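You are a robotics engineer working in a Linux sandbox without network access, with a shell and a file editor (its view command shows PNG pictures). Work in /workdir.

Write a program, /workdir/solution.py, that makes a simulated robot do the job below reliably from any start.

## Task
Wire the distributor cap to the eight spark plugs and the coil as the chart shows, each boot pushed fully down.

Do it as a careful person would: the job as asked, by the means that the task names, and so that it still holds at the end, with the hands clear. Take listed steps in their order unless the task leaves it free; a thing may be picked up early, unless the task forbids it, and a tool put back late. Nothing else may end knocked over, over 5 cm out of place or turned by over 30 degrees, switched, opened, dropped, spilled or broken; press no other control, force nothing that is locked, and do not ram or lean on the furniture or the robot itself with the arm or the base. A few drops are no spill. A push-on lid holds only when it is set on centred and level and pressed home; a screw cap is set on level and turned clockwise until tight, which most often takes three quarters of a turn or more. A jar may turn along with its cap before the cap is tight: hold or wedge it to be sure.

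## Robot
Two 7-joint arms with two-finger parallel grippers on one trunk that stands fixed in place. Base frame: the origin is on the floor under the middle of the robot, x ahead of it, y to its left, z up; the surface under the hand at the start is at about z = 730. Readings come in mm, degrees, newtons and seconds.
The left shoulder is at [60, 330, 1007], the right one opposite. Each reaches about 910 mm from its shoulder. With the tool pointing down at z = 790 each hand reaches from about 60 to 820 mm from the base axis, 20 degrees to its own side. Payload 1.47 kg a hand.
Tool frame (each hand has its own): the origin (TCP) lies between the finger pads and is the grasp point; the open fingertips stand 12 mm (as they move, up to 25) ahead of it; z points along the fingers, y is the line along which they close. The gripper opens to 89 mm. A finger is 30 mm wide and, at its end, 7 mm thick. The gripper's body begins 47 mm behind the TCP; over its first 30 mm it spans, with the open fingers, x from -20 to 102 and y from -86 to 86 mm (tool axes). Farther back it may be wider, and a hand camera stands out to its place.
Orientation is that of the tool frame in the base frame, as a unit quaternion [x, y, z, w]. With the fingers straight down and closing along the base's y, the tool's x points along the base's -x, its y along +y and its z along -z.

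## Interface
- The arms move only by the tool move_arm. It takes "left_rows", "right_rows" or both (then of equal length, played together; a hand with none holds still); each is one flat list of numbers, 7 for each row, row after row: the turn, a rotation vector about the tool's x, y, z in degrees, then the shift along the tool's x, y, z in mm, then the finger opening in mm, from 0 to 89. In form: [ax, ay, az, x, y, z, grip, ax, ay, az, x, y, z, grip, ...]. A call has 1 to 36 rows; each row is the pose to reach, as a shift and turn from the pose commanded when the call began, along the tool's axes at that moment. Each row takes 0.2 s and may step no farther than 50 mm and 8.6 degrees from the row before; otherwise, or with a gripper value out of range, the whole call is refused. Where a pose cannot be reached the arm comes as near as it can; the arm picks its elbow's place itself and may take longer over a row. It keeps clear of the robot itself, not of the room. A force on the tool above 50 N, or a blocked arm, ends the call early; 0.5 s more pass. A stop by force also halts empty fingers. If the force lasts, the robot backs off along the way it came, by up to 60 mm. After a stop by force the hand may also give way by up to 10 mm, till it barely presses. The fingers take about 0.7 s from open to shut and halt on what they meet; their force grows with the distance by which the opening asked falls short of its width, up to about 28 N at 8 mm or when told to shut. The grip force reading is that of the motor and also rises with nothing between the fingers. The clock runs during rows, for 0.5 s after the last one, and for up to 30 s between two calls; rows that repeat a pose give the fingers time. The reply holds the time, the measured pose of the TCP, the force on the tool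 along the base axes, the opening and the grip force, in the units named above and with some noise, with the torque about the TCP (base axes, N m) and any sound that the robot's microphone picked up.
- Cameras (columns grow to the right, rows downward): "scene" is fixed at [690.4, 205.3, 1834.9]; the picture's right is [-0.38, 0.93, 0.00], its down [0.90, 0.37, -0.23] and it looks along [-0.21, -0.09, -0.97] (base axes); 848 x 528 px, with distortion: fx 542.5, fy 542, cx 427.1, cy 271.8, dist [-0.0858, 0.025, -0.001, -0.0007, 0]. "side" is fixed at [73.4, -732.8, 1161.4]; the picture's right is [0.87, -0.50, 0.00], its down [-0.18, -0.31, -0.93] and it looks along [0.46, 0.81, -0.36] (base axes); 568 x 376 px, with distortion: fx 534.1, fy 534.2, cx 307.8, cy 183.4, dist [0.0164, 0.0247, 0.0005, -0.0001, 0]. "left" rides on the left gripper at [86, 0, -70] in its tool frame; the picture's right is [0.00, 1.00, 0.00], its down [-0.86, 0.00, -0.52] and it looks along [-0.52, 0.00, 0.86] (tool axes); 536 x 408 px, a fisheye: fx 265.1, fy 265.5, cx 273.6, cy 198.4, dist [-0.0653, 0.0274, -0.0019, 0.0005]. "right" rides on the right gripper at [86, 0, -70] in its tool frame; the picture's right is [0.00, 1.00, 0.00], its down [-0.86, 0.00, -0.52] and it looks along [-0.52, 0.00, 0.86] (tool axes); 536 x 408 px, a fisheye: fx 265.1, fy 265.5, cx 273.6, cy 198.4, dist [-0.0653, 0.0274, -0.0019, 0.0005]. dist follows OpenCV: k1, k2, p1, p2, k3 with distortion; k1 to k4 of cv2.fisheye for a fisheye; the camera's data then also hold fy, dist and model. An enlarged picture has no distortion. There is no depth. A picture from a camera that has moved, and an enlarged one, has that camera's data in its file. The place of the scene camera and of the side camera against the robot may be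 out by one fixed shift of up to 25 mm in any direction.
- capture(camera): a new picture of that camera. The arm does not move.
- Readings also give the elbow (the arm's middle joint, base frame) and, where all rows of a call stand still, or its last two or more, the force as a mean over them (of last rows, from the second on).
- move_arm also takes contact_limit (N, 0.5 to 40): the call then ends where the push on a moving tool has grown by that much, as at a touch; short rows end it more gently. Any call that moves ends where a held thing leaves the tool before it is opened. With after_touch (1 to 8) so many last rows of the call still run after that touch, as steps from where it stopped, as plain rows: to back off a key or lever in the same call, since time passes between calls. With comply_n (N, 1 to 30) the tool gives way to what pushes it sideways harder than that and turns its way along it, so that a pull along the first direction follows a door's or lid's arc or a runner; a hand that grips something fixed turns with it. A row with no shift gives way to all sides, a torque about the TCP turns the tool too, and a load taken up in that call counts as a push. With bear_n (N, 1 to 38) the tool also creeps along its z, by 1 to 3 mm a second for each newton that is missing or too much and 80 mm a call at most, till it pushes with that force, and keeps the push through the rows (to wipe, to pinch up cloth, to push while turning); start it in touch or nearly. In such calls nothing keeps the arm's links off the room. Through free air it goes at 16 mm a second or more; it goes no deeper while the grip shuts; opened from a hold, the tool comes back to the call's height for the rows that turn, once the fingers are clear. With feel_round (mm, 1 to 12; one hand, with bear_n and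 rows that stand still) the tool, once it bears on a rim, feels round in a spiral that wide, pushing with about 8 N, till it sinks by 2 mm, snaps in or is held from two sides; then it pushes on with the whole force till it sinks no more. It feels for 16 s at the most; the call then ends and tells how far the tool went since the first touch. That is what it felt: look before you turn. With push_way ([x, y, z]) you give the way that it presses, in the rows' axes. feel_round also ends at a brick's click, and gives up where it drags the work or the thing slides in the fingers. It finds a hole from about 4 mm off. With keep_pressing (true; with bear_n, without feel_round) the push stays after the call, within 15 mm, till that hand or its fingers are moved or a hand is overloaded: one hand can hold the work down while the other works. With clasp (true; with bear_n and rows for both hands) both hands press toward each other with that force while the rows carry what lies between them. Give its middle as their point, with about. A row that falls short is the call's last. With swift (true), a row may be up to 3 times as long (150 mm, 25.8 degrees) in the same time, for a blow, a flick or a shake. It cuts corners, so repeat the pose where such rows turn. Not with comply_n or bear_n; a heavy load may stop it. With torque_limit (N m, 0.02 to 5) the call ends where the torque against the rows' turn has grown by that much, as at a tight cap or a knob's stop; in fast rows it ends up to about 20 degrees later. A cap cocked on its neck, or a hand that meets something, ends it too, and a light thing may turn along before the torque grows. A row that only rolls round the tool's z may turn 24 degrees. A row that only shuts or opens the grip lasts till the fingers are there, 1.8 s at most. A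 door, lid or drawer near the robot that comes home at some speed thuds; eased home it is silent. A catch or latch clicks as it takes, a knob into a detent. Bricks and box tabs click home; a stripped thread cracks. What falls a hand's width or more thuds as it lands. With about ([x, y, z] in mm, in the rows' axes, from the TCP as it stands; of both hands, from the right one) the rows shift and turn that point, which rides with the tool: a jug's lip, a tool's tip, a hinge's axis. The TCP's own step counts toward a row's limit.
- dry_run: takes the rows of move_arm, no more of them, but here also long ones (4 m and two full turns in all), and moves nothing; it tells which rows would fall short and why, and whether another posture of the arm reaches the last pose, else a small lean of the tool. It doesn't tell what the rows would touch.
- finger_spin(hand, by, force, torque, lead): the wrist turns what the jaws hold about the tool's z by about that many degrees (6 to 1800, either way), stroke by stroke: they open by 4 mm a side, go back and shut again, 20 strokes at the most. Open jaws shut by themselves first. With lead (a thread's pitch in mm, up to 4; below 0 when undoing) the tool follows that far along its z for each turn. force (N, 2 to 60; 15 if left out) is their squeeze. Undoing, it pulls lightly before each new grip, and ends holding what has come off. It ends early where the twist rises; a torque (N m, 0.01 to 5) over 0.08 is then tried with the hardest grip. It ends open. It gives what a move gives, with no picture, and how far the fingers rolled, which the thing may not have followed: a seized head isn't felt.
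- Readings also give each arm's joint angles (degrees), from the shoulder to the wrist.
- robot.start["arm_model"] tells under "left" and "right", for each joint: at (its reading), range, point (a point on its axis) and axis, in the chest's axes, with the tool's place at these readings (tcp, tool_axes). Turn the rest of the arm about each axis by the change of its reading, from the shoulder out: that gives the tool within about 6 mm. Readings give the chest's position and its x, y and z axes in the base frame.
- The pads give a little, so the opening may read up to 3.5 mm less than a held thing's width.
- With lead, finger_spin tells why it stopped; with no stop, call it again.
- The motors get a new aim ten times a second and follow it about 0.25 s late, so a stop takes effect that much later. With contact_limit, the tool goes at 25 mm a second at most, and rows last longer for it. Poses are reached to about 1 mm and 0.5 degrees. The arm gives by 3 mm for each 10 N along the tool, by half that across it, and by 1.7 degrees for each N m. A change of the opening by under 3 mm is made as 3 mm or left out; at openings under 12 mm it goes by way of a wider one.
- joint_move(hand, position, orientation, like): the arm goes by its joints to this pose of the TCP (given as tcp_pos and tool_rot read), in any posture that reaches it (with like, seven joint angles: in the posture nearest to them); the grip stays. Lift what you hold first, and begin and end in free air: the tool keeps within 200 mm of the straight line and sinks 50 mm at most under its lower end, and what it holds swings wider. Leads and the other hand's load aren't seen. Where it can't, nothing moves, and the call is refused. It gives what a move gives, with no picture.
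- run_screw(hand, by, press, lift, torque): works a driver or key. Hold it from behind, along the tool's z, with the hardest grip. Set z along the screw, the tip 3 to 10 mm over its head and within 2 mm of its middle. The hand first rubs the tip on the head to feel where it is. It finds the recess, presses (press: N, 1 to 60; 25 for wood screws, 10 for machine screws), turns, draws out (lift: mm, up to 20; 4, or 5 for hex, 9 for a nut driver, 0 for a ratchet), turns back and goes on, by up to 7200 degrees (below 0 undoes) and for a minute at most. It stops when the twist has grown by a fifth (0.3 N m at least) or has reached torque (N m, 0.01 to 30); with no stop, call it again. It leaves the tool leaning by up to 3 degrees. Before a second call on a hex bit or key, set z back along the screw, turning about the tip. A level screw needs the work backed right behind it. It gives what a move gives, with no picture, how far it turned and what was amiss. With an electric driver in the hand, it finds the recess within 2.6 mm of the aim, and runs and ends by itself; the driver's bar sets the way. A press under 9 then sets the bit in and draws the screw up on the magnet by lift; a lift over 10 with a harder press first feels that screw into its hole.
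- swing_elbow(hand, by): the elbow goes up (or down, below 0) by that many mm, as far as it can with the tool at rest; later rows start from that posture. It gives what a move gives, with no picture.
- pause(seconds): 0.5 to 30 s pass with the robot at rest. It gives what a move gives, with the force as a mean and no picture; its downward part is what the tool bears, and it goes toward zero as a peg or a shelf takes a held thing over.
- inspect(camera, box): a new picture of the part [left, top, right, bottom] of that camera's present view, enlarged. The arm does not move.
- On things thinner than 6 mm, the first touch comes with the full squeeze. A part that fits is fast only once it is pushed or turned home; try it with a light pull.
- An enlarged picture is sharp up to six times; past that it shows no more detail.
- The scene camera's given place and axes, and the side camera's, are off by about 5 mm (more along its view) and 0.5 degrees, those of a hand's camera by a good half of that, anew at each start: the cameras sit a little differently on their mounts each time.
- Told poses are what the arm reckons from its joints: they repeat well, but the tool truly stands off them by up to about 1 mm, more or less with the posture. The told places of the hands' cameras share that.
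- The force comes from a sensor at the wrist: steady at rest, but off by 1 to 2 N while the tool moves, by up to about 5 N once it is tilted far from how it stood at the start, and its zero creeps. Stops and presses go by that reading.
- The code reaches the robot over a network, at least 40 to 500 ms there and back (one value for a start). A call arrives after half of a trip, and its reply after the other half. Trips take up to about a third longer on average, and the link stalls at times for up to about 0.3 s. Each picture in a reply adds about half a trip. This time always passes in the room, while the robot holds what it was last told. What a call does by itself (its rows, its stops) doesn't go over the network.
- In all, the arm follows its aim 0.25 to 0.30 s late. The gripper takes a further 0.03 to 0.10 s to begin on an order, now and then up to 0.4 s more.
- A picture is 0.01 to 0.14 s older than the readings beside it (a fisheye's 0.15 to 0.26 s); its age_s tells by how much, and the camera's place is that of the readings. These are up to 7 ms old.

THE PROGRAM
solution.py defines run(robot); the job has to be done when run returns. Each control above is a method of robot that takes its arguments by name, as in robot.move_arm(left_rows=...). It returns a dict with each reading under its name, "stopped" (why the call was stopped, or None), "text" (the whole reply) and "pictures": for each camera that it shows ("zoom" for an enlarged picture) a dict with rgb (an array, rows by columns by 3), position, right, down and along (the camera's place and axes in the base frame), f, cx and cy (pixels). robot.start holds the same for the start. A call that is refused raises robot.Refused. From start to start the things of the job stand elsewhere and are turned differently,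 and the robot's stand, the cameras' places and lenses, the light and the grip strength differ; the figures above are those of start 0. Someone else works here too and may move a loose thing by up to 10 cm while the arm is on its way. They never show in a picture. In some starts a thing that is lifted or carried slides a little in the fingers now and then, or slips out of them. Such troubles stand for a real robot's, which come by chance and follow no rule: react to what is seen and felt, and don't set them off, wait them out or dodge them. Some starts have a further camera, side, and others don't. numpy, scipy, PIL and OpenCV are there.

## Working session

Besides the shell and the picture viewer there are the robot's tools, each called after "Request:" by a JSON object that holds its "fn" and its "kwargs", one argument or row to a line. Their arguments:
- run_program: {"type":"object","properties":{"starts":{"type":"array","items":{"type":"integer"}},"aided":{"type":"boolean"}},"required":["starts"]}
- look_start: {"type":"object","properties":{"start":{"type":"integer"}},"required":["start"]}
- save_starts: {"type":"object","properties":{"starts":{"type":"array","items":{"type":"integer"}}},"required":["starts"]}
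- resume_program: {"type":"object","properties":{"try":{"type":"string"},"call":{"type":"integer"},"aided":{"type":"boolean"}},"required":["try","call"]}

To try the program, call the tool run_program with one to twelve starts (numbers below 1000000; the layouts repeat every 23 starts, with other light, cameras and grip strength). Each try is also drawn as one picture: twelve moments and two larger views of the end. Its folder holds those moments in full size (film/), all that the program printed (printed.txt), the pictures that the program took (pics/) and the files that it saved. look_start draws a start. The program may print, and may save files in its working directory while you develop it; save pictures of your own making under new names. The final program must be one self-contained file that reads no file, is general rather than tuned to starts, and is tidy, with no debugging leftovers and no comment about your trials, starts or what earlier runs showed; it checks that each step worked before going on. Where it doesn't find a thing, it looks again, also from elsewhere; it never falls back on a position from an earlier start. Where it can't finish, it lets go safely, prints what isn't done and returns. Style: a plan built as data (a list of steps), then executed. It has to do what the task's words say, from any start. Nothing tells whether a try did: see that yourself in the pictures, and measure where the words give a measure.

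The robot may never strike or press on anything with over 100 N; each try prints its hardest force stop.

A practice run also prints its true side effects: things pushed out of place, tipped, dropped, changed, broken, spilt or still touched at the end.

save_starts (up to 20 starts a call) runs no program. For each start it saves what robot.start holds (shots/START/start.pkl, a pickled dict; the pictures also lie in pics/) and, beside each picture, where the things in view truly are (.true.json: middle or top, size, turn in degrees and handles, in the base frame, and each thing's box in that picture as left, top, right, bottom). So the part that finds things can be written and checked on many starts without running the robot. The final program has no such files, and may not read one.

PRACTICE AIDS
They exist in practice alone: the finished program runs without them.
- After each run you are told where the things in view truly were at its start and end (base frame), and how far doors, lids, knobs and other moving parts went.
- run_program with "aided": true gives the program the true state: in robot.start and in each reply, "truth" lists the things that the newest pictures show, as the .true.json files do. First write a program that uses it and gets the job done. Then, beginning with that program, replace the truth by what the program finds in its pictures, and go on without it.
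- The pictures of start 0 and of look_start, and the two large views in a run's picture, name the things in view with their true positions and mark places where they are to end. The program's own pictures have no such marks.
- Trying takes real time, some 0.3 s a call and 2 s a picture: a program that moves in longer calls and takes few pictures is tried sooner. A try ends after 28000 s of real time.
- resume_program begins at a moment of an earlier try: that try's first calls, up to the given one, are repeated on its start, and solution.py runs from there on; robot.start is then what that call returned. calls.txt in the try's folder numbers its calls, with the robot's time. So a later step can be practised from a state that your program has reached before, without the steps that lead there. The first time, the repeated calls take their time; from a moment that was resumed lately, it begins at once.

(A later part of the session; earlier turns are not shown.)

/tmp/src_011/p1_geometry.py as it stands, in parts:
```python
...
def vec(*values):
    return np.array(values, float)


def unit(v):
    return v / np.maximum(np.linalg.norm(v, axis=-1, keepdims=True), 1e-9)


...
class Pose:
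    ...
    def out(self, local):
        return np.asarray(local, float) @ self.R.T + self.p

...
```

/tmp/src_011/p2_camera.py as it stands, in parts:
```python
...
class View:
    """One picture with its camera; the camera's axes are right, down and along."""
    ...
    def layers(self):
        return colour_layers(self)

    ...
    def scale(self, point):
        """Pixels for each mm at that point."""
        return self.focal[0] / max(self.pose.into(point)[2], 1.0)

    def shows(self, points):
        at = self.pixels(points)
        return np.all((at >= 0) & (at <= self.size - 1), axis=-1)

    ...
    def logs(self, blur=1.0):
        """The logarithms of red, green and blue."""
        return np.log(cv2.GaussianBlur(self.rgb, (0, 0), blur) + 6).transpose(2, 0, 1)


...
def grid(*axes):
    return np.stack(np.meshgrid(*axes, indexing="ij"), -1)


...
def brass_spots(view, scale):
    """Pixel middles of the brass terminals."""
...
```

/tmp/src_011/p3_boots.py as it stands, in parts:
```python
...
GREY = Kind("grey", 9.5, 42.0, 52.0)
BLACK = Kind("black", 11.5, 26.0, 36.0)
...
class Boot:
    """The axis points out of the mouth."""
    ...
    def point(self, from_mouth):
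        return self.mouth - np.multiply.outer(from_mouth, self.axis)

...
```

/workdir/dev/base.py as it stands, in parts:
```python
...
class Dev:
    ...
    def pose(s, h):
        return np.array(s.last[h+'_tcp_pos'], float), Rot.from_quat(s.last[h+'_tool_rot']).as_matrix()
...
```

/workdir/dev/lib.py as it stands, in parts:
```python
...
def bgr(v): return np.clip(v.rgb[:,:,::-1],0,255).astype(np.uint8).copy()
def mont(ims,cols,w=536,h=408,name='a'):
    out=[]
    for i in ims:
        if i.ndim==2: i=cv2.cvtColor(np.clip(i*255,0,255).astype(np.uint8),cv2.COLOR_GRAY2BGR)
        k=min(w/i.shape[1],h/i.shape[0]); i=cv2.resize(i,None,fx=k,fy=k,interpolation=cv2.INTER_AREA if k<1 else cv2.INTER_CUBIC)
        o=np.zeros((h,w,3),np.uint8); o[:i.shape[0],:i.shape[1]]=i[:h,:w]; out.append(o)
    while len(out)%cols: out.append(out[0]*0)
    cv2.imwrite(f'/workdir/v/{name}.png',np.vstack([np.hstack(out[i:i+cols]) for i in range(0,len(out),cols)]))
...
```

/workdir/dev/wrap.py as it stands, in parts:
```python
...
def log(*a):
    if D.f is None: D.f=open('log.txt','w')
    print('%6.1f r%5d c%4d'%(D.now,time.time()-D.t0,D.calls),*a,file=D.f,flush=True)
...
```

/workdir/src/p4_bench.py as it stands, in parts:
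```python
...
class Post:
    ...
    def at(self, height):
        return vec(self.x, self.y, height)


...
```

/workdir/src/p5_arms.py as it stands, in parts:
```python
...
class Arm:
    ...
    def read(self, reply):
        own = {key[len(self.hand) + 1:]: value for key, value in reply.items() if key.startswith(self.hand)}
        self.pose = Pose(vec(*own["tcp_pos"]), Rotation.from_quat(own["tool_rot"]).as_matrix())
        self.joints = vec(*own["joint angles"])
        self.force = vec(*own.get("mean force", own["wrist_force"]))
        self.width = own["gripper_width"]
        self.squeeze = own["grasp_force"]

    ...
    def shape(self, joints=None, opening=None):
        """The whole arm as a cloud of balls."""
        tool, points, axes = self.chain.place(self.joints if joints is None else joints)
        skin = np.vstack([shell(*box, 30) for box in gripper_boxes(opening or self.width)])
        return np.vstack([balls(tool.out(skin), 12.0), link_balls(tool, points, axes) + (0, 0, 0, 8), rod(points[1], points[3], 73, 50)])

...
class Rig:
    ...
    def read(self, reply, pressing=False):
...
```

```bash
cd /workdir && cat dev/wrap.py dev/lib.py dev/mont.py dev/mock.py dev/m.sh
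```

```text
# ================= DEV WRAPPER (not part of the final program)
import pickle, time, traceback, sys, os
np.set_printoptions(precision=2, suppress=True, linewidth=200)
class D: step=None; truth=None; rig=None; job=None; n=0; t0=time.time(); now=0; f=None; calls=0
def log(*a):
    if D.f is None: D.f=open('log.txt','w')
    print('%6.1f r%5d c%4d'%(D.now,time.time()-D.t0,D.calls),*a,file=D.f,flush=True)
def _bgr(v): return np.clip(v.rgb[:,:,::-1],0,255).astype(np.uint8).copy()
def _draw(v,boots,cols):
    im=_bgr(v)
    for b,col in zip(boots,cols):
        try: u=v.pixels(outline(v,b)[0])
        except Exception: continue
        for a in np.clip(u,-99,9999): cv2.circle(im,(int(a[0]+.5),int(a[1]+.5)),1,col,-1)
    cs=cv2.findContours(v.hidden.astype(np.uint8),cv2.RETR_EXTERNAL,cv2.CHAIN_APPROX_NONE)[0]; cv2.drawContours(im,cs,-1,(255,120,0),1)
    return im
def _pack(v): return dict(rgb=v.raw,gains=v.gains,p=v.pose.p,R=v.pose.R,focal=v.focal,centre=v.centre,hidden=np.packbits(v.hidden>0),info=v.info)
def _bt(b): return None if b is None else (b.kind.colour,b.mouth,b.axis,b.score)
def _fmt(b):
    E=D.rig.left.bench; c=b.into(E) if E else b
    return '%s mid %s ax %s s %.2f'%(b.kind.colour,c.middle.round(1),c.axis,b.score)
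def _save(name,views,boots,cols):
    ims=[_draw(v,boots,cols) for v in views]; h=max(i.shape[0] for i in ims)
    cv2.imwrite('%s.jpg'%name,np.hstack([cv2.copyMakeBorder(i,0,h-i.shape[0],0,0,0) for i in ims]))
_look=Rig.look
def look(self,arm,target,radius,aspect=1.0):
    v=_look(self,arm,target,radius,aspect); D.n+=1
    if v is None: log('look',D.n,'none'); return v
    v.gains=arm.gains; v.raw=np.clip(v.rgb/arm.gains+.5,0,255).astype(np.uint8); v.n=D.n; who=sys._getframe(1).f_code.co_name
    v.info=dict(n=D.n,hand=arm.hand,who=who,t=D.now,target=target,arms={a.hand:dict(p=a.pose.p,R=a.pose.R,w=a.width,held=_bt(a.held),bench=a.bench and (a.bench.p,a.bench.R)) for a in self.arms})
    pickle.dump(_pack(v),open('v%03d.pkl'%D.n,'wb'))
    held=[a.held.out(a.pose) for a in self.arms if a.held]
    _save('v%03d_%s'%(D.n,who),[v],held,[(0,255,255)]*2); log('look',D.n,who,arm.hand); return v
Rig.look=look
_find=find_boots
def find_boots(views,kind,cable,places,*a,**k):
    r=_find(views,kind,cable,places,*a,**k)
    for b in r: log('  found',_fmt(b))
    _save('f%03d_find'%views[-1].n,views,r,[(0,255,255)]*99); return r
_fit=fit_boot
def fit_boot(views,guess,*a,**k):
    r=_fit(views,guess,*a,**k); log('  fit',[v.n for v in views],_fmt(r),'moved',(r.mouth-guess.mouth).round(1),'%.1f'%angle_between(r.axis,guess.axis))
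    pickle.dump(([v.n for v in views],_bt(guess),_bt(r)),open('fit%03d.pkl'%views[-1].n,'wb'))
    _save('f%03d_fit'%views[-1].n,views,[guess,r],[(255,0,255),(0,255,255)]); return r
class Proxy:
    def __init__(s,r): s._r=r; s.start=r.start; s.Refused=r.Refused
    def __getattr__(s,name):
        f=getattr(s._r,name)
        def call(**k):
            try: r=f(**k)
            except s.Refused as e: log('REFUSED',name,e); raise
            D.calls+=1; D.now=r.get('time',D.now); D.truth=r.get('truth')
            if D.rig and D.rig.left.bench and name=='inspect' and D.truth:
                T=D.truth if isinstance(D.truth,list) else D.truth.get('things',[])
                for a in D.rig.arms:
                    if a.held:
                        c=[a.pose.into(t['centre']) for t in T if 'boot' in t.get('name','') and length(a.pose.into(t['centre']))<50]
                        if c: log('    TRUTH held',a.hand,'mid',a.held.middle,'true',*c)
            if name in('move_arm','joint_move'):
                hands=[h for h in('left','right') if h+'_rows' in k or k.get('hand')==h]
                log(' ',name,*['%s p%s q%s F%s w%.1f'%(h[0],np.round(r[h+'_tcp_pos']).astype(int),np.round(r[h+'_joint angles']).astype(int),np.round(r[h+'_wrist_force']).astype(int),r[h+'_gripper_width']) for h in hands],'n%d'%(len(k.get(hands[0]+'_rows',[]))//7),r['stopped'] and r['stopped'][:90] or '',*[l for l in r['text'].splitlines() if l.startswith('heard')])
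            return r
        return call
import io
class _P(pickle.Pickler):
    def persistent_id(s,o):
        if isinstance(o,Proxy): return 'robot'
        if o is GREY: return 'GREY'
        if o is BLACK: return 'BLACK'
        if isinstance(o,type) and globals().get(o.__name__) is o and o.__module__==Pose.__module__: return o.__name__
class _U(pickle.Unpickler):
    def persistent_load(s,n): return D.robot if n=='robot' else globals()[n]
def checkpoint(job,name,args):
    for a in job.rig.arms: a.lens.rgb=a.lens.hidden=None
    keep=job.rig.things; job.rig.things=None
    with open('ck%04d_%s.pkl'%(D.calls,name),'wb') as f: _P(f).dump((job,name,args,D.calls,D.n,D.step))
    job.rig.things=keep
def restore(robot,data):
    D.robot=Proxy(robot); job,name,args,D.calls,D.n,D.step=_U(io.BytesIO(data)).load(); D.job=job; D.rig=job.rig; job.set_bench(job.rig.right.bench); return job,name,args
def _trace(cls,name):
    f=getattr(cls,name)
    def g(self,*a,**k):
        if name=='wire': D.step=a
        log('>',name,*[x.hand if isinstance(x,Arm) else x.name if isinstance(x,Post) else x.post.name if isinstance(x,End) else x for x in a if isinstance(x,(Arm,Post,str,End))])
        if name in('wire','pick','catch','fit_inner','fit_outer','fit'): checkpoint(self,name,a)
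        try: return f(self,*a,**k)
        except Trouble as e: log('TROUBLE in',name,e); raise
    g.__name__=name; setattr(cls,name,g); return g
_init=Job.__init__
def init(self,robot): _init(self,robot); D.job=self; D.rig=self.rig
Job.__init__=init
_skip={'__init__','clutter','grasps','set_bench','mouth','next_step','catching_routes','measure_held'}
_new={f:_trace(Job,n) for n,f in list(vars(Job).items()) if callable(f) and n not in _skip and not n.startswith('_')}
PLAN=[(_new.get(s[0],s[0]),*s[1:]) for s in PLAN]
def snap(name):
    r=D.rig.robot; c=r.capture(camera='scene')['pictures']['scene']; v=View(c); u=v.pixels(D.rig.left.bench.out((20,0,100))); 
    box=[int(max(0,u[0]-130)),int(max(0,u[1]-100)),int(min(v.size[0],u[0]+130)),int(min(v.size[1],u[1]+100))]
    cv2.imwrite(name+'.jpg',r.inspect(camera='scene',box=box)['pictures']['zoom']['rgb'][:,:,::-1])
_run=run
def run(robot):
    try: _run(Proxy(robot))
    except Exception: log(traceback.format_exc()); print(traceback.format_exc()[-600:])
    if D.rig.left.bench: snap('z_end')
    log('END')

_wire=Job.wire
import pickle,glob,sys,time,os
for f in sorted(glob.glob('/workdir/src/p*.py')): exec(compile(open(f).read(),f,'exec'))
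np.set_printoptions(precision=2, suppress=True, linewidth=170)
def LP(run,n): return pickle.load(open(f'/workdir/runs/{run}/{n}.pkl','rb'))
def bgr(v): return np.clip(v.rgb[:,:,::-1],0,255).astype(np.uint8).copy()
def mont(ims,cols,w=536,h=408,name='a'):
    out=[]
    for i in ims:
        if i.ndim==2: i=cv2.cvtColor(np.clip(i*255,0,255).astype(np.uint8),cv2.COLOR_GRAY2BGR)
        k=min(w/i.shape[1],h/i.shape[0]); i=cv2.resize(i,None,fx=k,fy=k,interpolation=cv2.INTER_AREA if k<1 else cv2.INTER_CUBIC)
        o=np.zeros((h,w,3),np.uint8); o[:i.shape[0],:i.shape[1]]=i[:h,:w]; out.append(o)
    while len(out)%cols: out.append(out[0]*0)
    cv2.imwrite(f'/workdir/v/{name}.png',np.vstack([np.hstack(out[i:i+cols]) for i in range(0,len(out),cols)]))
def draw(v,boots,k=2,col=(0,255,255)):
    im=cv2.resize(bgr(v),None,fx=k,fy=k,interpolation=cv2.INTER_CUBIC)
    for b in boots:
        u=(v.pixels(outline(v,b)[0])+.5)*k-.5
        for a in u: cv2.circle(im,(int(np.clip(a[0],-99,9999)+.5),int(np.clip(a[1],-99,9999)+.5)),1,col,-1)
        cv2.putText(im,'%.2f'%b.score,tuple(int(a) for a in np.clip(u.max(0),-99,9999)),0,.5,col,1)
    return im
import sys,cv2,numpy as np,glob,os
# usage: mont.py dir cols size names...
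d=sys.argv[1]; cols=int(sys.argv[2]); w,h=map(int,sys.argv[3].split('x')); ims=[]
if not os.path.isdir(d): d=sorted(glob.glob(f'/workdir/runs/{d}*'))[-1]
for n in sys.argv[4:]:
  for f in sorted(glob.glob(f'{d}/{n}.png')+glob.glob(f'{d}/{n}.jpg')):
    i=cv2.imread(f); k=min(w/i.shape[1],h/i.shape[0]); i=cv2.resize(i,None,fx=k,fy=k,interpolation=cv2.INTER_AREA if k<1 else cv2.INTER_CUBIC)
    o=np.zeros((h,w,3),np.uint8); o[:i.shape[0],:i.shape[1]]=i[:h,:w]; cv2.putText(o,os.path.basename(f)[:-4],(4,14),0,0.5,(0,255,255),1); ims.append(o)
while len(ims)%cols: ims.append(ims[0]*0)
cv2.imwrite('/workdir/v/a.png',np.vstack([np.hstack(ims[i:i+cols]) for i in range(0,len(ims),cols)]))
"""kinematics-only stand-in for the robot; perception replaced by made-up truth"""
exec(open('/workdir/dev/lib.py').read())
import traceback
VERB=os.environ.get('V')
def log(*a):
    if VERB: print(*a)
def snap(*a): pass
class Mock:
    class Refused(Exception): pass
    def __init__(s,k,rng):
        s.start=pickle.load(open(f'/workdir/shots/{k%23}/start.pkl','rb')); s.ch={h:Chain(s.start,h) for h in('left','right')}
        s.q={h:vec(*s.start[h+'_joint angles']) for h in s.ch}; s.w={h:88.8 for h in s.ch}; s.t=0; s.jm=0; s.minm=99; s.calls=0; s.why=None
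    def rep(s):
        r=dict(stopped=None,text='heard: snap',time=s.t)
        for h in s.ch:
            P=s.ch[h].place(s.q[h])[0]; r.update({h+'_tcp_pos':P.p,h+'_tool_rot':Rotation.from_matrix(P.R).as_quat(),h+'_joint angles':s.q[h],h+'_wrist_force':[0,0,0],h+'_gripper_width':max(s.w[h],16),h+'_grasp_force':28})
        return r
    def move_arm(s,**k):
        s.calls+=1; hs=[h for h in s.ch if h+'_rows' in k]; P={h:s.ch[h].place(s.q[h])[0] for h in hs}; rows={h:np.reshape(k[h+'_rows'],(-1,7)) for h in hs}
        for h in hs:
            d=np.diff(np.vstack([np.zeros(7),rows[h]]),axis=0); assert len(d)<=36 and length(d[:,:3]).max()<8.6 and length(d[:,3:6]).max()<50,d
        for i in range(len(rows[hs[0]])):
            for h in hs:
                r=rows[h][i]; q=s.ch[h].solve(P[h].then(Pose(r[3:6],turn(r[:3],1))),s.q[h],30); s.w[h]=r[6]
                if q is None: log('SHORT',h,s.q[h]); return s.rep()
                s.q[h]=q; s.minm=min(s.minm,s.ch[h].margin(q))
            s.t+=.2
            if len(hs)==2 or i%2==0: s.check(hs)
        s.t+=.7; log('  move',*[(h,s.ch[h].place(s.q[h])[0].p.round(),s.q[h].round()) for h in hs]); return s.rep()
    def check(s,hs):
        rig=s.job.rig
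        for h in hs:
            a=getattr(rig,h); o=rig.other(a); keep=rig.things; rig.things=keep[:1]*0; tb=rig.table; rig.table=0
            g=12+rig.gap(a,[s.q[h]],max(s.w[h],16),o.shape(s.q[o.hand],max(s.w[o.hand],16))); rig.things=keep; rig.table=tb
            if g<s.ming: s.ming=g; s.where=[f.name for f in traceback.extract_stack() if 'p6' in f.filename][-2:]+[s.step]
    def joint_move(s,hand,position,orientation,like):
        s.q[hand]=vec(*like); s.t+=4; s.jm+=1; s.calls+=1; log('  JM',hand,np.round(position),np.round(like)); return s.rep()
    def pause(s,seconds): s.t+=seconds+.2; return s.rep()
def explain(rig,arm,route):
    poses=route.poses
    print('   EXPLAIN',arm.hand,'from',arm.pose.p.round(),arm.joints.round(),'to',[(p.p.round(),p.R[:,2],p.R[:,0]) for p in poses[:1]],len(poses),len(route.later),'other',rig.other(arm).pose.p.round(),[f.name for f in traceback.extract_stack() if 'p6' in f.filename])
    for seed in ELBOW_SEEDS[:4]:
        g=min([vec(*seed,w) for w in(-130,-45,45,130)],key=lambda j:arm.chain.place(j)[0].gap(poses[0])[1]); q=arm.chain.solve(poses[0],g,40)
        if q is None: print('      no ik'); continue
        P=arm.chain.follow(q,path_through(list(poses)+list(route.later)))
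        if P is None: print('      ',q.round(),'cannot follow'); continue
        print('      ',q.round(),P[-1].round(),'margin %.0f ease %.1f gap %.1f alone %.1f swing %.0f'%(arm.chain.margin(P),rig.ease(arm,q,route),rig.gap(arm,P,route.opening),rig.gap(arm,P,route.opening,NOTHING),rig.gap(arm,np.linspace(arm.joints,q,20))))
_travel=Rig.travel
def travel(rig,arm,routes):
    p0,q0=arm.pose,arm.joints
    if os.environ.get('X'): routes=list(routes)
    try: return _travel(rig,arm,routes)
    except Trouble:
        if os.environ.get('X'):
            if routes: explain(rig,arm,routes[0])
            else: print('no routes')
        raise
Rig.travel=travel
class FakeView:
    pose=Pose(np.zeros(3),np.eye(3))
def trial(k):
    global table_gains,find_cap,rough_bench,adjust_bench,first_tower,find_boots,fit_boot
    rng=np.random.default_rng(k); R=Mock(k,rng); R.ming=99; R.where=None
    cx,cy,yaw=rng.uniform(410,550),rng.uniform(-115,175),rng.uniform(-16,16)
    if k<8: cx,cy,yaw=(410,550)[k&1],(-115,175)[k>>1&1],(-16,16)[k>>2]
    E=Pose(vec(cx,cy,730),turn(UP,yaw)); job=R.job=Job(R); rig=job.rig; R.pics=0
    def look(arm,target,radius,aspect=1):
        R.pics+=1; v=FakeView(); cam=arm.pose.then(arm.mount); v.off=angle_between(target-cam.p,cam.R[:,2]); return v
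    rig.look=look; job.clutter=lambda *a: np.zeros((0,4))
    table_gains=lambda v:None; find_cap=lambda *a:E.p; rough_bench=lambda *a:E; adjust_bench=lambda *a:(E,Pose(np.zeros(3),np.eye(3))); first_tower=lambda *a:157.5; fit_boot=lambda v,b,*a,**k:b
    st={}
    def find_boots(views,kind,cable,places,axes=None,most=8):
        m=E.into(places.mean(0)); size=np.ptp(places,axis=0)
        if m[2]>150: 
            a=unit(vec(*rng.normal(size=2)*.1,-1)); return [Boot(kind,places.mean(0)+rng.uniform(-15,15,3)+36*a,a,1)]
        if size.max()>100:
            Y=rng.uniform(170,430) if cable=='red' else rng.uniform(380,530); X=rng.uniform(-140,40) if Y>200 else rng.uniform(-140,-80)
            a=heading(180+rng.uniform(-20,20)); st['b']=Boot(kind,vec(X,np.sign(m[1])*Y,kind.radius)+a*kind.length/2,a,1).out(E); log('boot',X,Y)
            if cable=='yellow': return [st['b'],Boot(kind,st['b'].mouth-240*st['b'].axis,-st['b'].axis,1)]
        b=st['b']
        if size.max()<100 and length(b.middle-places.mean(0))>100: b=Boot(kind,b.mouth-240*b.axis,-b.axis,1)
        return [b]
    job.enter=lambda end: (rig.move({end.arm:end.over(3)}),rig.move({end.arm:end.over(end.post.seat-end.post.top-8)}),rig.move({end.arm:end.over(end.post.seat-end.post.top)}),0)[-1]; job.push_home=lambda *a:True
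    if 'mock_patch' in globals(): mock_patch(job,R,E,rng)
    t=time.time(); res='ok'
    try:
        for action,*args in PLAN: R.step=args; log('==',action.__name__,args); action(job,*args)
    except Trouble as e: res='FAIL %s %s %s'%(R.step,e,[f'{f.name}:{f.lineno}' for f in traceback.extract_tb(e.__traceback__) if 'p6' in f.filename])
    print(k,E.p[:2].round(),round(yaw),'t %.0f calls %d jm %d pics %d minmargin %.0f mingap %.0f %s cpu %.0f'%(R.t,R.calls,R.jm,R.pics,R.minm,R.ming,R.where if R.ming<20 else '',time.time()-t),res,flush=True)
if __name__=='__main__':
    for k in eval(sys.argv[1]): trial(k)
cd /workdir; python3 dev/mock.py "list($1)[0::2]" > /tmp/m1 2>&1 &  python3 dev/mock.py "list($1)[1::2]" >/tmp/m2 2>&1; wait; cat /tmp/m1 /tmp/m2 | sed 's/array//g'
```

```bash
cd /workdir && ls runs/012_start3 runs/012_start6 | head -120; python3 dev/mont.py 012_start3 2 800x620 'v010*' 'v011*' 'v003*' 'v002*'; cp v/a.png v/b.png; python3 dev/mont.py 012_start6 1 1500x560 'f02[0-4]_find'
```

```text
runs/012_start3:
calls.txt
film
film.png
log.txt
pics
printed.txt
solution.py
v001.pkl
v001_view.jpg
v002.pkl
v002_view.jpg
v003.pkl
v003_view.jpg
v004.pkl
v004_calibrate.jpg
v005.pkl
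v005_view.jpg
v006.pkl
v006_view.jpg
v007.pkl
v007_view.jpg
v008.pkl
v008_view.jpg
v009.pkl
v009_view.jpg
v010.pkl
v010_view.jpg
v011.pkl
v011_calibrate.jpg
z_end.jpg

runs/012_start6:
calls.txt
ck0044_pick.pkl
ck0044_wire.pkl
ck0057_pick.pkl
ck0077_catch.pkl
ck0095_fit_inner.pkl
ck0097_fit.pkl
ck0121_fit.pkl
ck0121_fit_outer.pkl
f021_find.jpg
f023_find.jpg
f025_find.jpg
f025_fit.jpg
f027_find.jpg
f029_find.jpg
f029_fit.jpg
f031_find.jpg
f031_fit.jpg
f032_fit.jpg
f036_find.jpg
f036_fit.jpg
f038_fit.jpg
film
film.png
fit025.pkl
fit029.pkl
fit031.pkl
fit032.pkl
fit036.pkl
fit038.pkl
log.txt
pics
printed.txt
s_tower6.jpg
solution.py
v001.pkl
v001_view.jpg
v002.pkl
v002_view.jpg
v003.pkl
v003_view.jpg
v004.pkl
v004_view.jpg
v005.pkl
v005_view.jpg
v006.pkl
v006_view.jpg
v007.pkl
v007_calibrate.jpg
v008.pkl
v008_view.jpg
v009.pkl
v009_view.jpg
v010.pkl
v010_view.jpg
v011.pkl
v011_view.jpg
v012.pkl
v012_view.jpg
v013.pkl
v013_view.jpg
v014.pkl
v014_calibrate.jpg
v015.pkl
v015_view.jpg
v016.pkl
v016_view.jpg
v017.pkl
v017_view.jpg
v018.pkl
v018_view.jpg
v019.pkl
v019_view.jpg
v020.pkl
v020_view.jpg
v021.pkl
v021_view.jpg
v022.pkl
v022_view.jpg
v023.pkl
v023_view.jpg
v024.pkl
v024_view.jpg
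v025.pkl
v025_view.jpg
v026.pkl
v026_view.jpg
```

View /workdir/v/b.png

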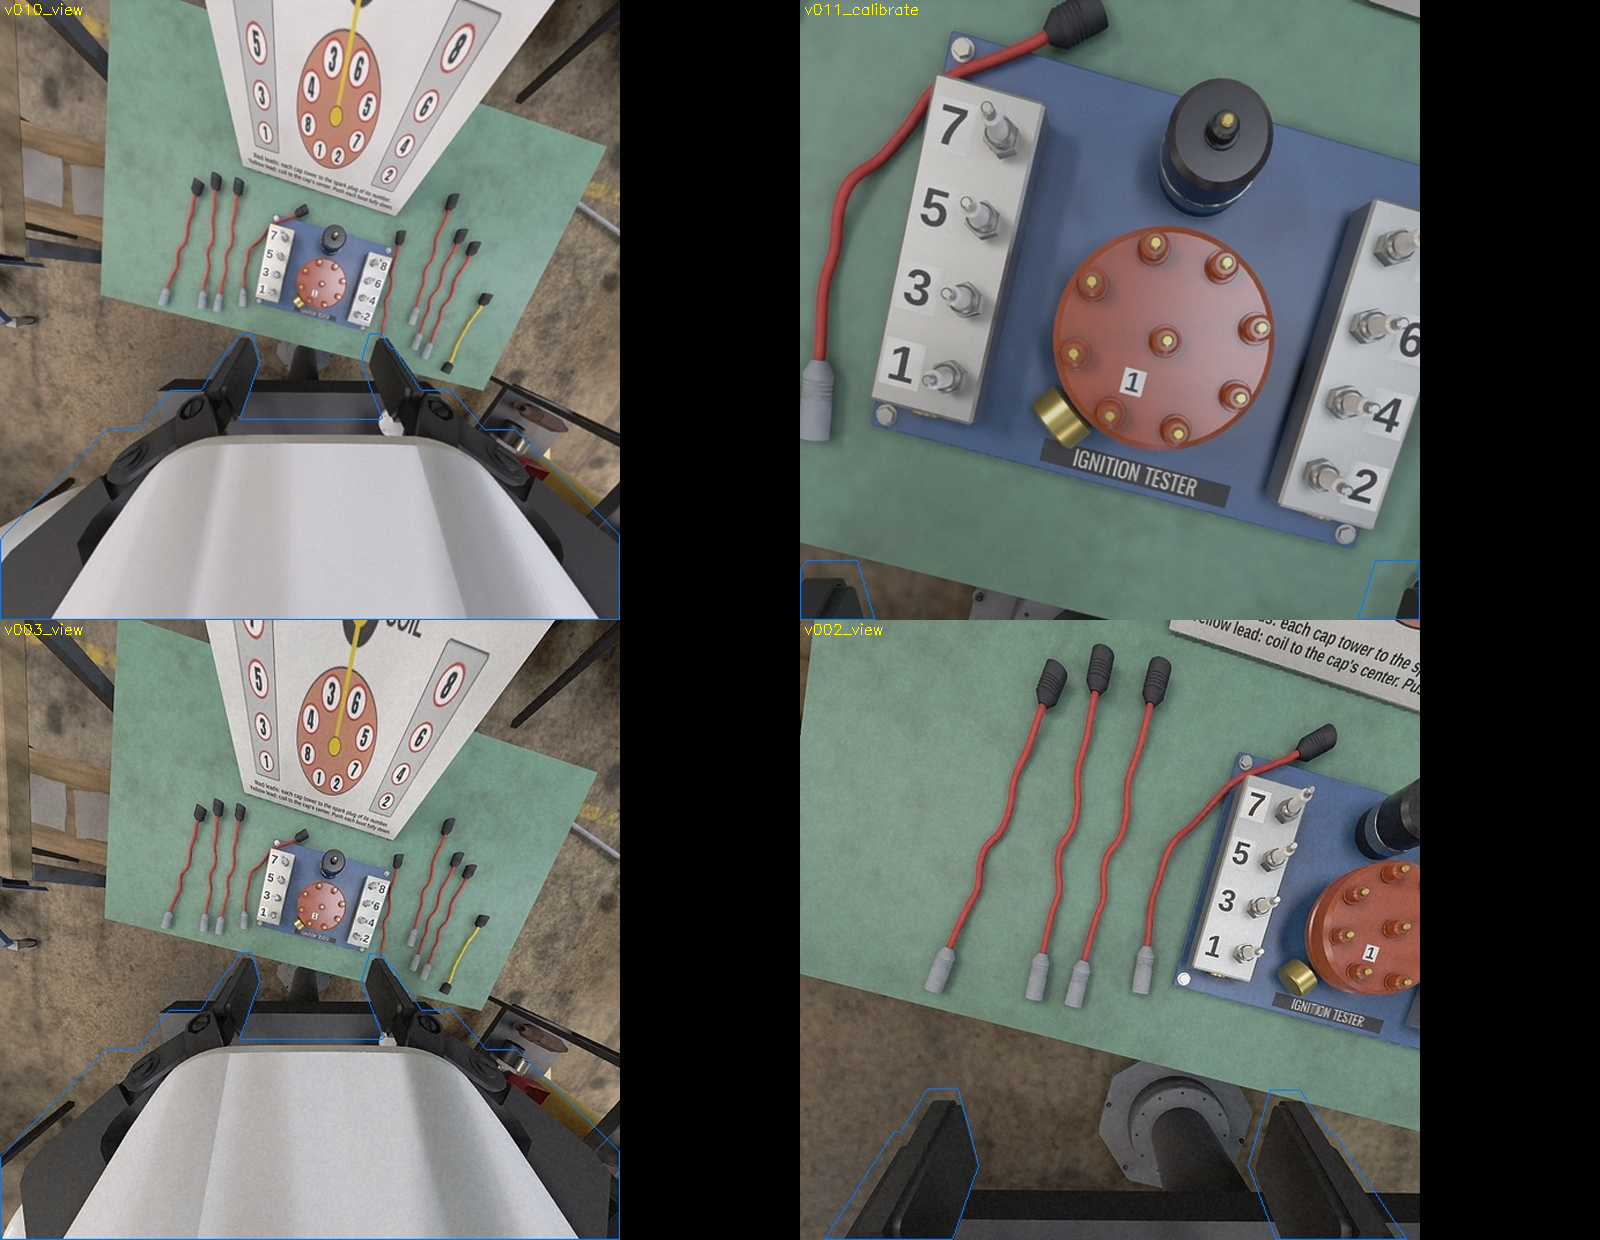

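View /workdir/v/a.png

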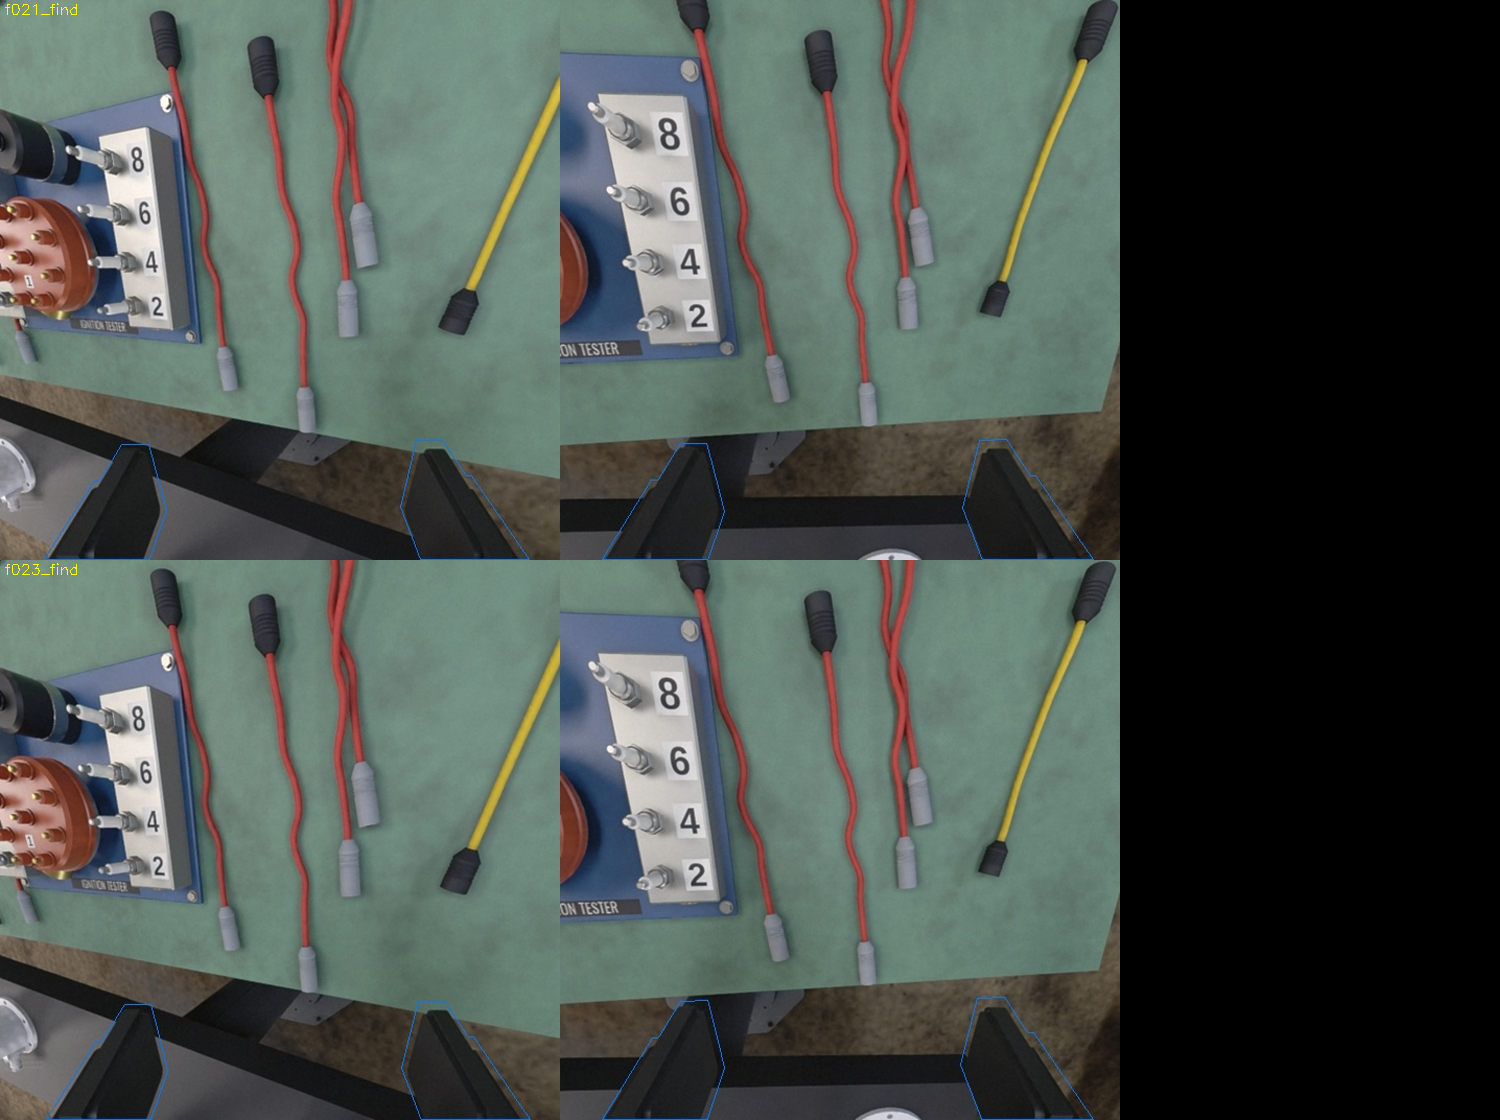

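```bash
cd /workdir && cat >> dev/lib.py <<'EOF'
def LV(run,n):
    d=pickle.load(open(f'/workdir/runs/{run}/v{n:03d}.pkl','rb')); v=View.__new__(View)
    v.raw=d['rgb']; v.gains=d['gains']; v.rgb=(d['rgb']*d['gains']).astype(np.float32); v.pose=Pose(d['p'],d['R']); v.focal=d['focal']; v.centre=d['centre']; v.fisheye=None
    v.size=vec(*v.rgb.shape[1::-1]); v.hidden=np.unpackbits(d['hidden'])[:v.rgb.shape[0]*v.rgb.shape[1]].reshape(v.rgb.shape[:2]).astype(np.float32); v.info=d['info']; v.n=n
    b=v.info['arms'][v.info['hand']]['bench']; v.bench=b and Pose(*b); return v
def BT(t): return t and Boot(GREY if t[0]=='grey' else BLACK,*t[1:])
EOF
cat > dev/u1.py <<'EOF'
exec(open('/workdir/dev/lib.py').read())
v=LV('012_start3',11); print(v.gains, v.info['target'])
s=v.scale(v.info['target']); print(s, brass_spots(v,s))
r, g, b = cv2.GaussianBlur(v.rgb, (0, 0), 1).transpose(2, 0, 1) + 3
mask = (((g - b) / (r + g + b) > 0.07) & (g > 0.64 * r) & (r > 0.98 * g)).astype(np.float32)
vs=[LV('012_start6',n) for n in (20,21)]
print(vs[0].gains)
mont([bgr(v),mask]+[x for w in vs for x in (w.layers['grey'],w.layers['red'])],2,640,640)
for w in vs:
  print([ (np.round(w.logs()[:,y,x],2)) for x,y in [(int(w.size[0]*.62),int(w.size[1]*.55))]])
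EOF
python3 dev/u1.py; grep -n "look\|found\|TROUBLE" runs/012_start6/log.txt | sed -n 18,50p
```

```text
[0.83 0.84 0.84] [506.  -32.  826.5]
1.6514719136496638 [[129.66 523.18]
 [326.48 374.53]
 [267.39 359.11]
 [235.76 305.26]
 [316.62 293.94]
 [251.59 242.88]
 [306.9  209.67]
 [369.24 103.98]]
[1.18 1.11 1.09]
[array([4.98, 5.01, 5.08], dtype=float32)]
[array([4.98, 5.  , 5.06], dtype=float32)]
50:  81.7 r  105 c  41 look 18 view right
52:  83.8 r  109 c  43 look 19 view right
61:  93.0 r  120 c  47 look 20 view right
63:  95.1 r  123 c  49 look 21 view right
66:  97.2 r  127 c  51 look 22 view right
68:  99.1 r  130 c  53 look 23 view right
71: 101.7 r  133 c  55 look 24 view right
73: 103.6 r  137 c  57 look 25 view right
74: 103.6 r  137 c  57   found grey mid [ 141.6 -167.2   32.9] ax [0.54 0.25 0.8 ] s 0.54
75: 103.6 r  137 c  57   found grey mid [ 125.9 -167.2   36.1] ax [-0.3   0.15  0.94] s 0.53
76: 103.6 r  137 c  57   found grey mid [ 122.5 -149.1   -4.7] ax [-0.52  0.75 -0.41] s 0.52
77: 103.6 r  137 c  57   found grey mid [ 122.9 -162.8   22.5] ax [-0.88  0.3   0.36] s 0.40
82: 103.6 r  137 c  57 TROUBLE in pick no red lead lies within reach
88: 107.1 r  142 c  60 look 26 view right
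90: 109.2 r  146 c  62 look 27 view right
93: 111.2 r  149 c  64 look 28 view right
95: 113.1 r  151 c  66 look 29 view right
96: 113.1 r  152 c  66   found grey mid [  15.9 -363.8    6.8] ax [-0.98 -0.21  0.01] s 0.83
97: 113.1 r  152 c  66   found grey mid [-161.7 -309.9    8.1] ax [-0.99 -0.09  0.07] s 0.79
100: 113.1 r  152 c  66 > look_closely right red
102: 115.5 r  156 c  68 look 30 view right
104: 117.9 r  159 c  70 look 31 view right
105: 117.9 r  160 c  70   found grey mid [-163.1 -313.1   10.4] ax [-1.   -0.1   0.02] s 0.89
106: 117.9 r  160 c  70   found grey mid [-150.6 -311.3   12.9] ax [-0.88 -0.25 -0.41] s 0.39
112: 120.8 r  164 c  73 look 32 check_still right
116: 123.5 r  169 c  76 look 33 measure_held right
129: 134.6 r  208 c  82 look 34 measure_held right
131: 141.0 r  231 c  84 look 35 view left
133: 146.8 r  249 c  86 look 36 view left
134: 146.8 r  249 c  86   found black mid [-110.8 -102.9  236.4] ax [-0.14  0.   -0.99] s 0.95
135: 146.8 r  249 c  86   found black mid [ -73.2 -139.3  194.3] ax [ 0.86 -0.17 -0.48] s 0.64
136: 146.8 r  249 c  86   found black mid [ -94.7 -107.8  243.4] ax [ 0.7  -0.3  -0.64] s 0.50
137: 146.8 r  249 c  86   found black mid [ -82.  -148.   296.2] ax [ 0.28 -0.58 -0.77] s 0.42
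```

View /workdir/v/a.png

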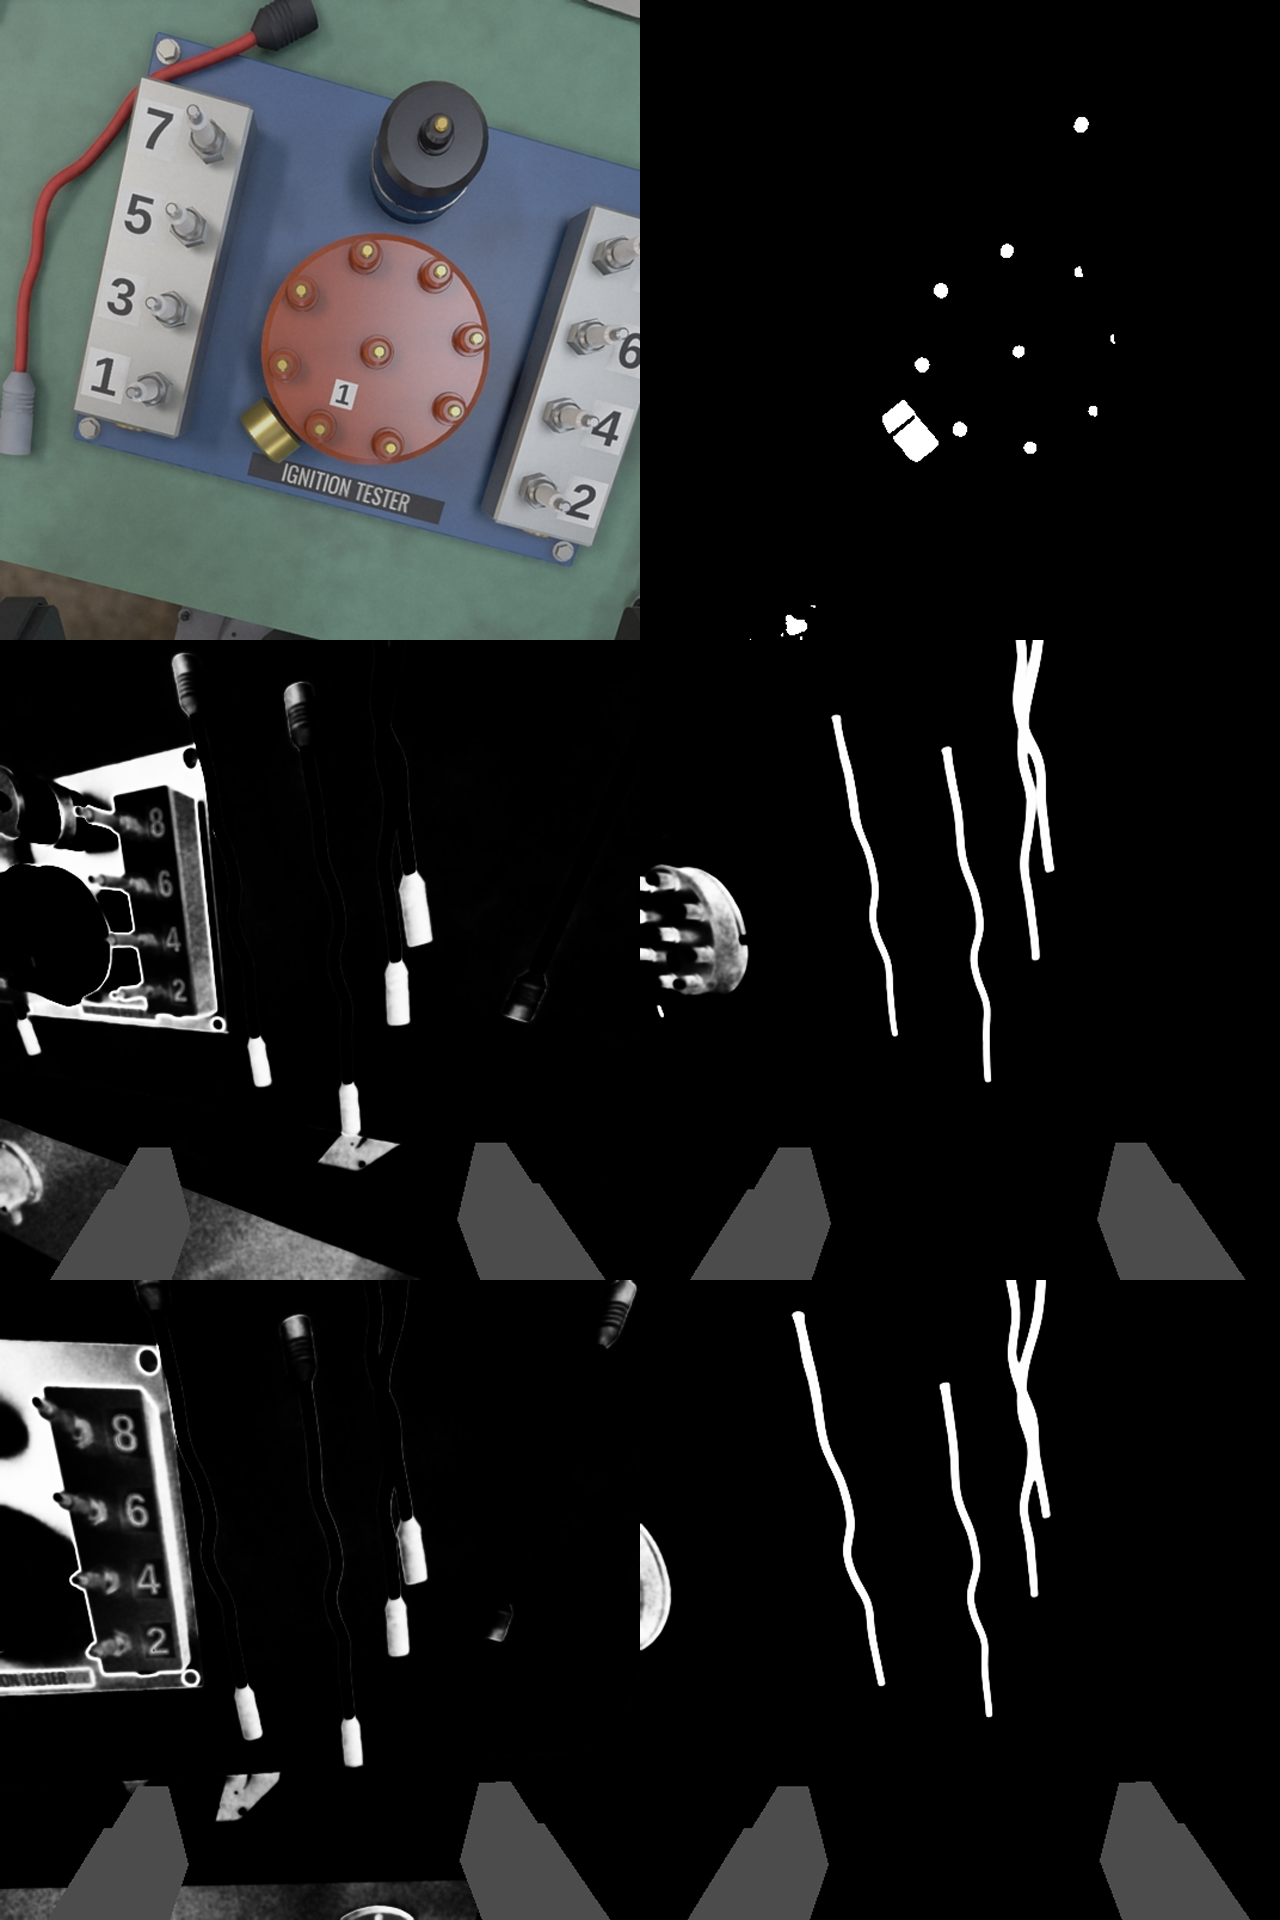

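```bash
cd /workdir && cat > dev/u2.py <<'EOF'
exec(open('/workdir/dev/lib.py').read())
for run in sorted(glob.glob('/workdir/runs/012_*')):
  run=os.path.basename(run); acc={'grey':[],'black':[]}
  for f in sorted(glob.glob(f'/workdir/runs/{run}/fit*.pkl')):
    ns,g,r=pickle.load(open(f,'rb')); b=BT(r)
    if b.score<.7: continue
    for n in ns:
      v=LV(run,n); r_,g_,b_=v.logs(); L=np.dstack([r_+b_-2*g_,b_-r_,g_-np.log(136)]).astype(np.float32)
      ac=unit(np.cross(b.axis,b.middle-v.pose.p)); P=np.array([b.point(s)+ac*t*b.kind.radius for s in np.linspace(3,b.kind.barrel,12) for t in np.linspace(-.8,.8,9)])
      acc[b.kind.colour].append(v.at(L,P))
  for k,a in acc.items():
    if a: a=np.vstack(a); print(run,k,len(a)//108,'mag',np.percentile(a[:,0],[1,50,99]),'blue',np.percentile(a[:,1],[1,50,99]),'light',np.percentile(a[:,2],[1,50,99]))
  a=[]
  for f in sorted(glob.glob(f'/workdir/runs/{run}/v*.pkl')):
    v=LV(run,int(f[-7:-4]))
    if v.bench is None: continue
    r_,g_,b_=v.logs(); L=np.dstack([r_+b_-2*g_,b_-r_,g_-np.log(136)]).astype(np.float32)
    P=v.bench.out(grid(np.arange(115,150,5),np.r_[-140:-60:8,60:140:8],[6.]).reshape(-1,3)); P=P[v.shows(P)]
    if len(P) and v.pose.R[2,2]<-.8: a.append(v.at(L,P))
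  a=np.vstack(a); a=a[a[:,1]>.2]; print(run,'plate','mag',np.percentile(a[:,0],[1,50,99]),'blue',np.percentile(a[:,1],[1,10,50,99]),'light',np.percentile(a[:,2],[1,50,99]))
EOF
python3 dev/u2.py
```

```text
012_start0 grey 5 mag [-0.05  0.02  0.04] blue [0.04 0.1  0.18] light [-0.46 -0.14  0.05]
012_start0 black 4 mag [0.04 0.11 0.16] blue [0.03 0.14 0.2 ] light [-1.49 -1.09 -0.78]
012_start0 plate mag [-0.01  0.07  0.11] blue [0.21 0.25 0.4  0.59] light [-1.48 -0.26 -0.  ]
012_start1 grey 4 mag [-0.02  0.03  0.05] blue [0.03 0.1  0.16] light [-0.32 -0.09  0.05]
012_start1 black 4 mag [0.   0.05 0.11] blue [-0.03  0.05  0.15] light [-1.68 -1.24 -0.82]
012_start1 plate mag [-0.19  0.08  0.12] blue [0.22 0.29 0.4  0.59] light [-1.37 -0.16  0.08]
012_start19 grey 8 mag [-0.04  0.01  0.03] blue [0.07 0.09 0.11] light [-0.28  0.    0.17]
012_start19 black 4 mag [0.05 0.09 0.13] blue [0.04 0.11 0.14] light [-1.63 -1.19 -0.79]
012_start19 plate mag [-0.16  0.08  0.11] blue [0.21 0.27 0.38 0.6 ] light [-1.41 -0.17  0.08]
012_start3 plate mag [0.02 0.09 0.12] blue [0.21 0.29 0.42 0.55] light [-0.7  -0.23  0.05]
012_start4 grey 3 mag [-0.01  0.03  0.05] blue [0.01 0.09 0.15] light [-0.38 -0.14  0.  ]
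012_start4 black 2 mag [0.03 0.08 0.14] blue [-0.    0.11  0.2 ] light [-1.54 -1.03 -0.68]
012_start4 plate mag [-0.03  0.09  0.16] blue [0.2  0.25 0.39 0.57] light [-1.57 -0.31 -0.08]
012_start5 grey 5 mag [-0.02  0.04  0.06] blue [0.01 0.1  0.15] light [-0.31 -0.09  0.1 ]
012_start5 black 4 mag [0.01 0.06 0.11] blue [-0.01  0.09  0.17] light [-1.59 -1.15 -0.72]
012_start5 plate mag [0.03 0.09 0.13] blue [0.23 0.29 0.41 0.58] light [-1.27 -0.18  0.01]
012_start6 grey 4 mag [-0.03  0.03  0.05] blue [0.02 0.1  0.15] light [-0.22  0.02  0.15]
012_start6 black 2 mag [0.   0.06 0.1 ] blue [0.   0.11 0.18] light [-1.57 -1.14 -0.65]
012_start6 plate mag [-0.04  0.09  0.12] blue [0.21 0.25 0.36 0.59] light [-1.46 -0.15  0.02]
012_start7 grey 2 mag [-0.01  0.02  0.04] blue [0.   0.09 0.14] light [-0.33 -0.07  0.05]
012_start7 black 4 mag [0.01 0.09 0.18] blue [-0.02  0.13  0.2 ] light [-1.54 -1.16 -0.89]
012_start7 plate mag [-0.08  0.08  0.12] blue [0.22 0.26 0.35 0.57] light [-0.34 -0.16  0.04]
```

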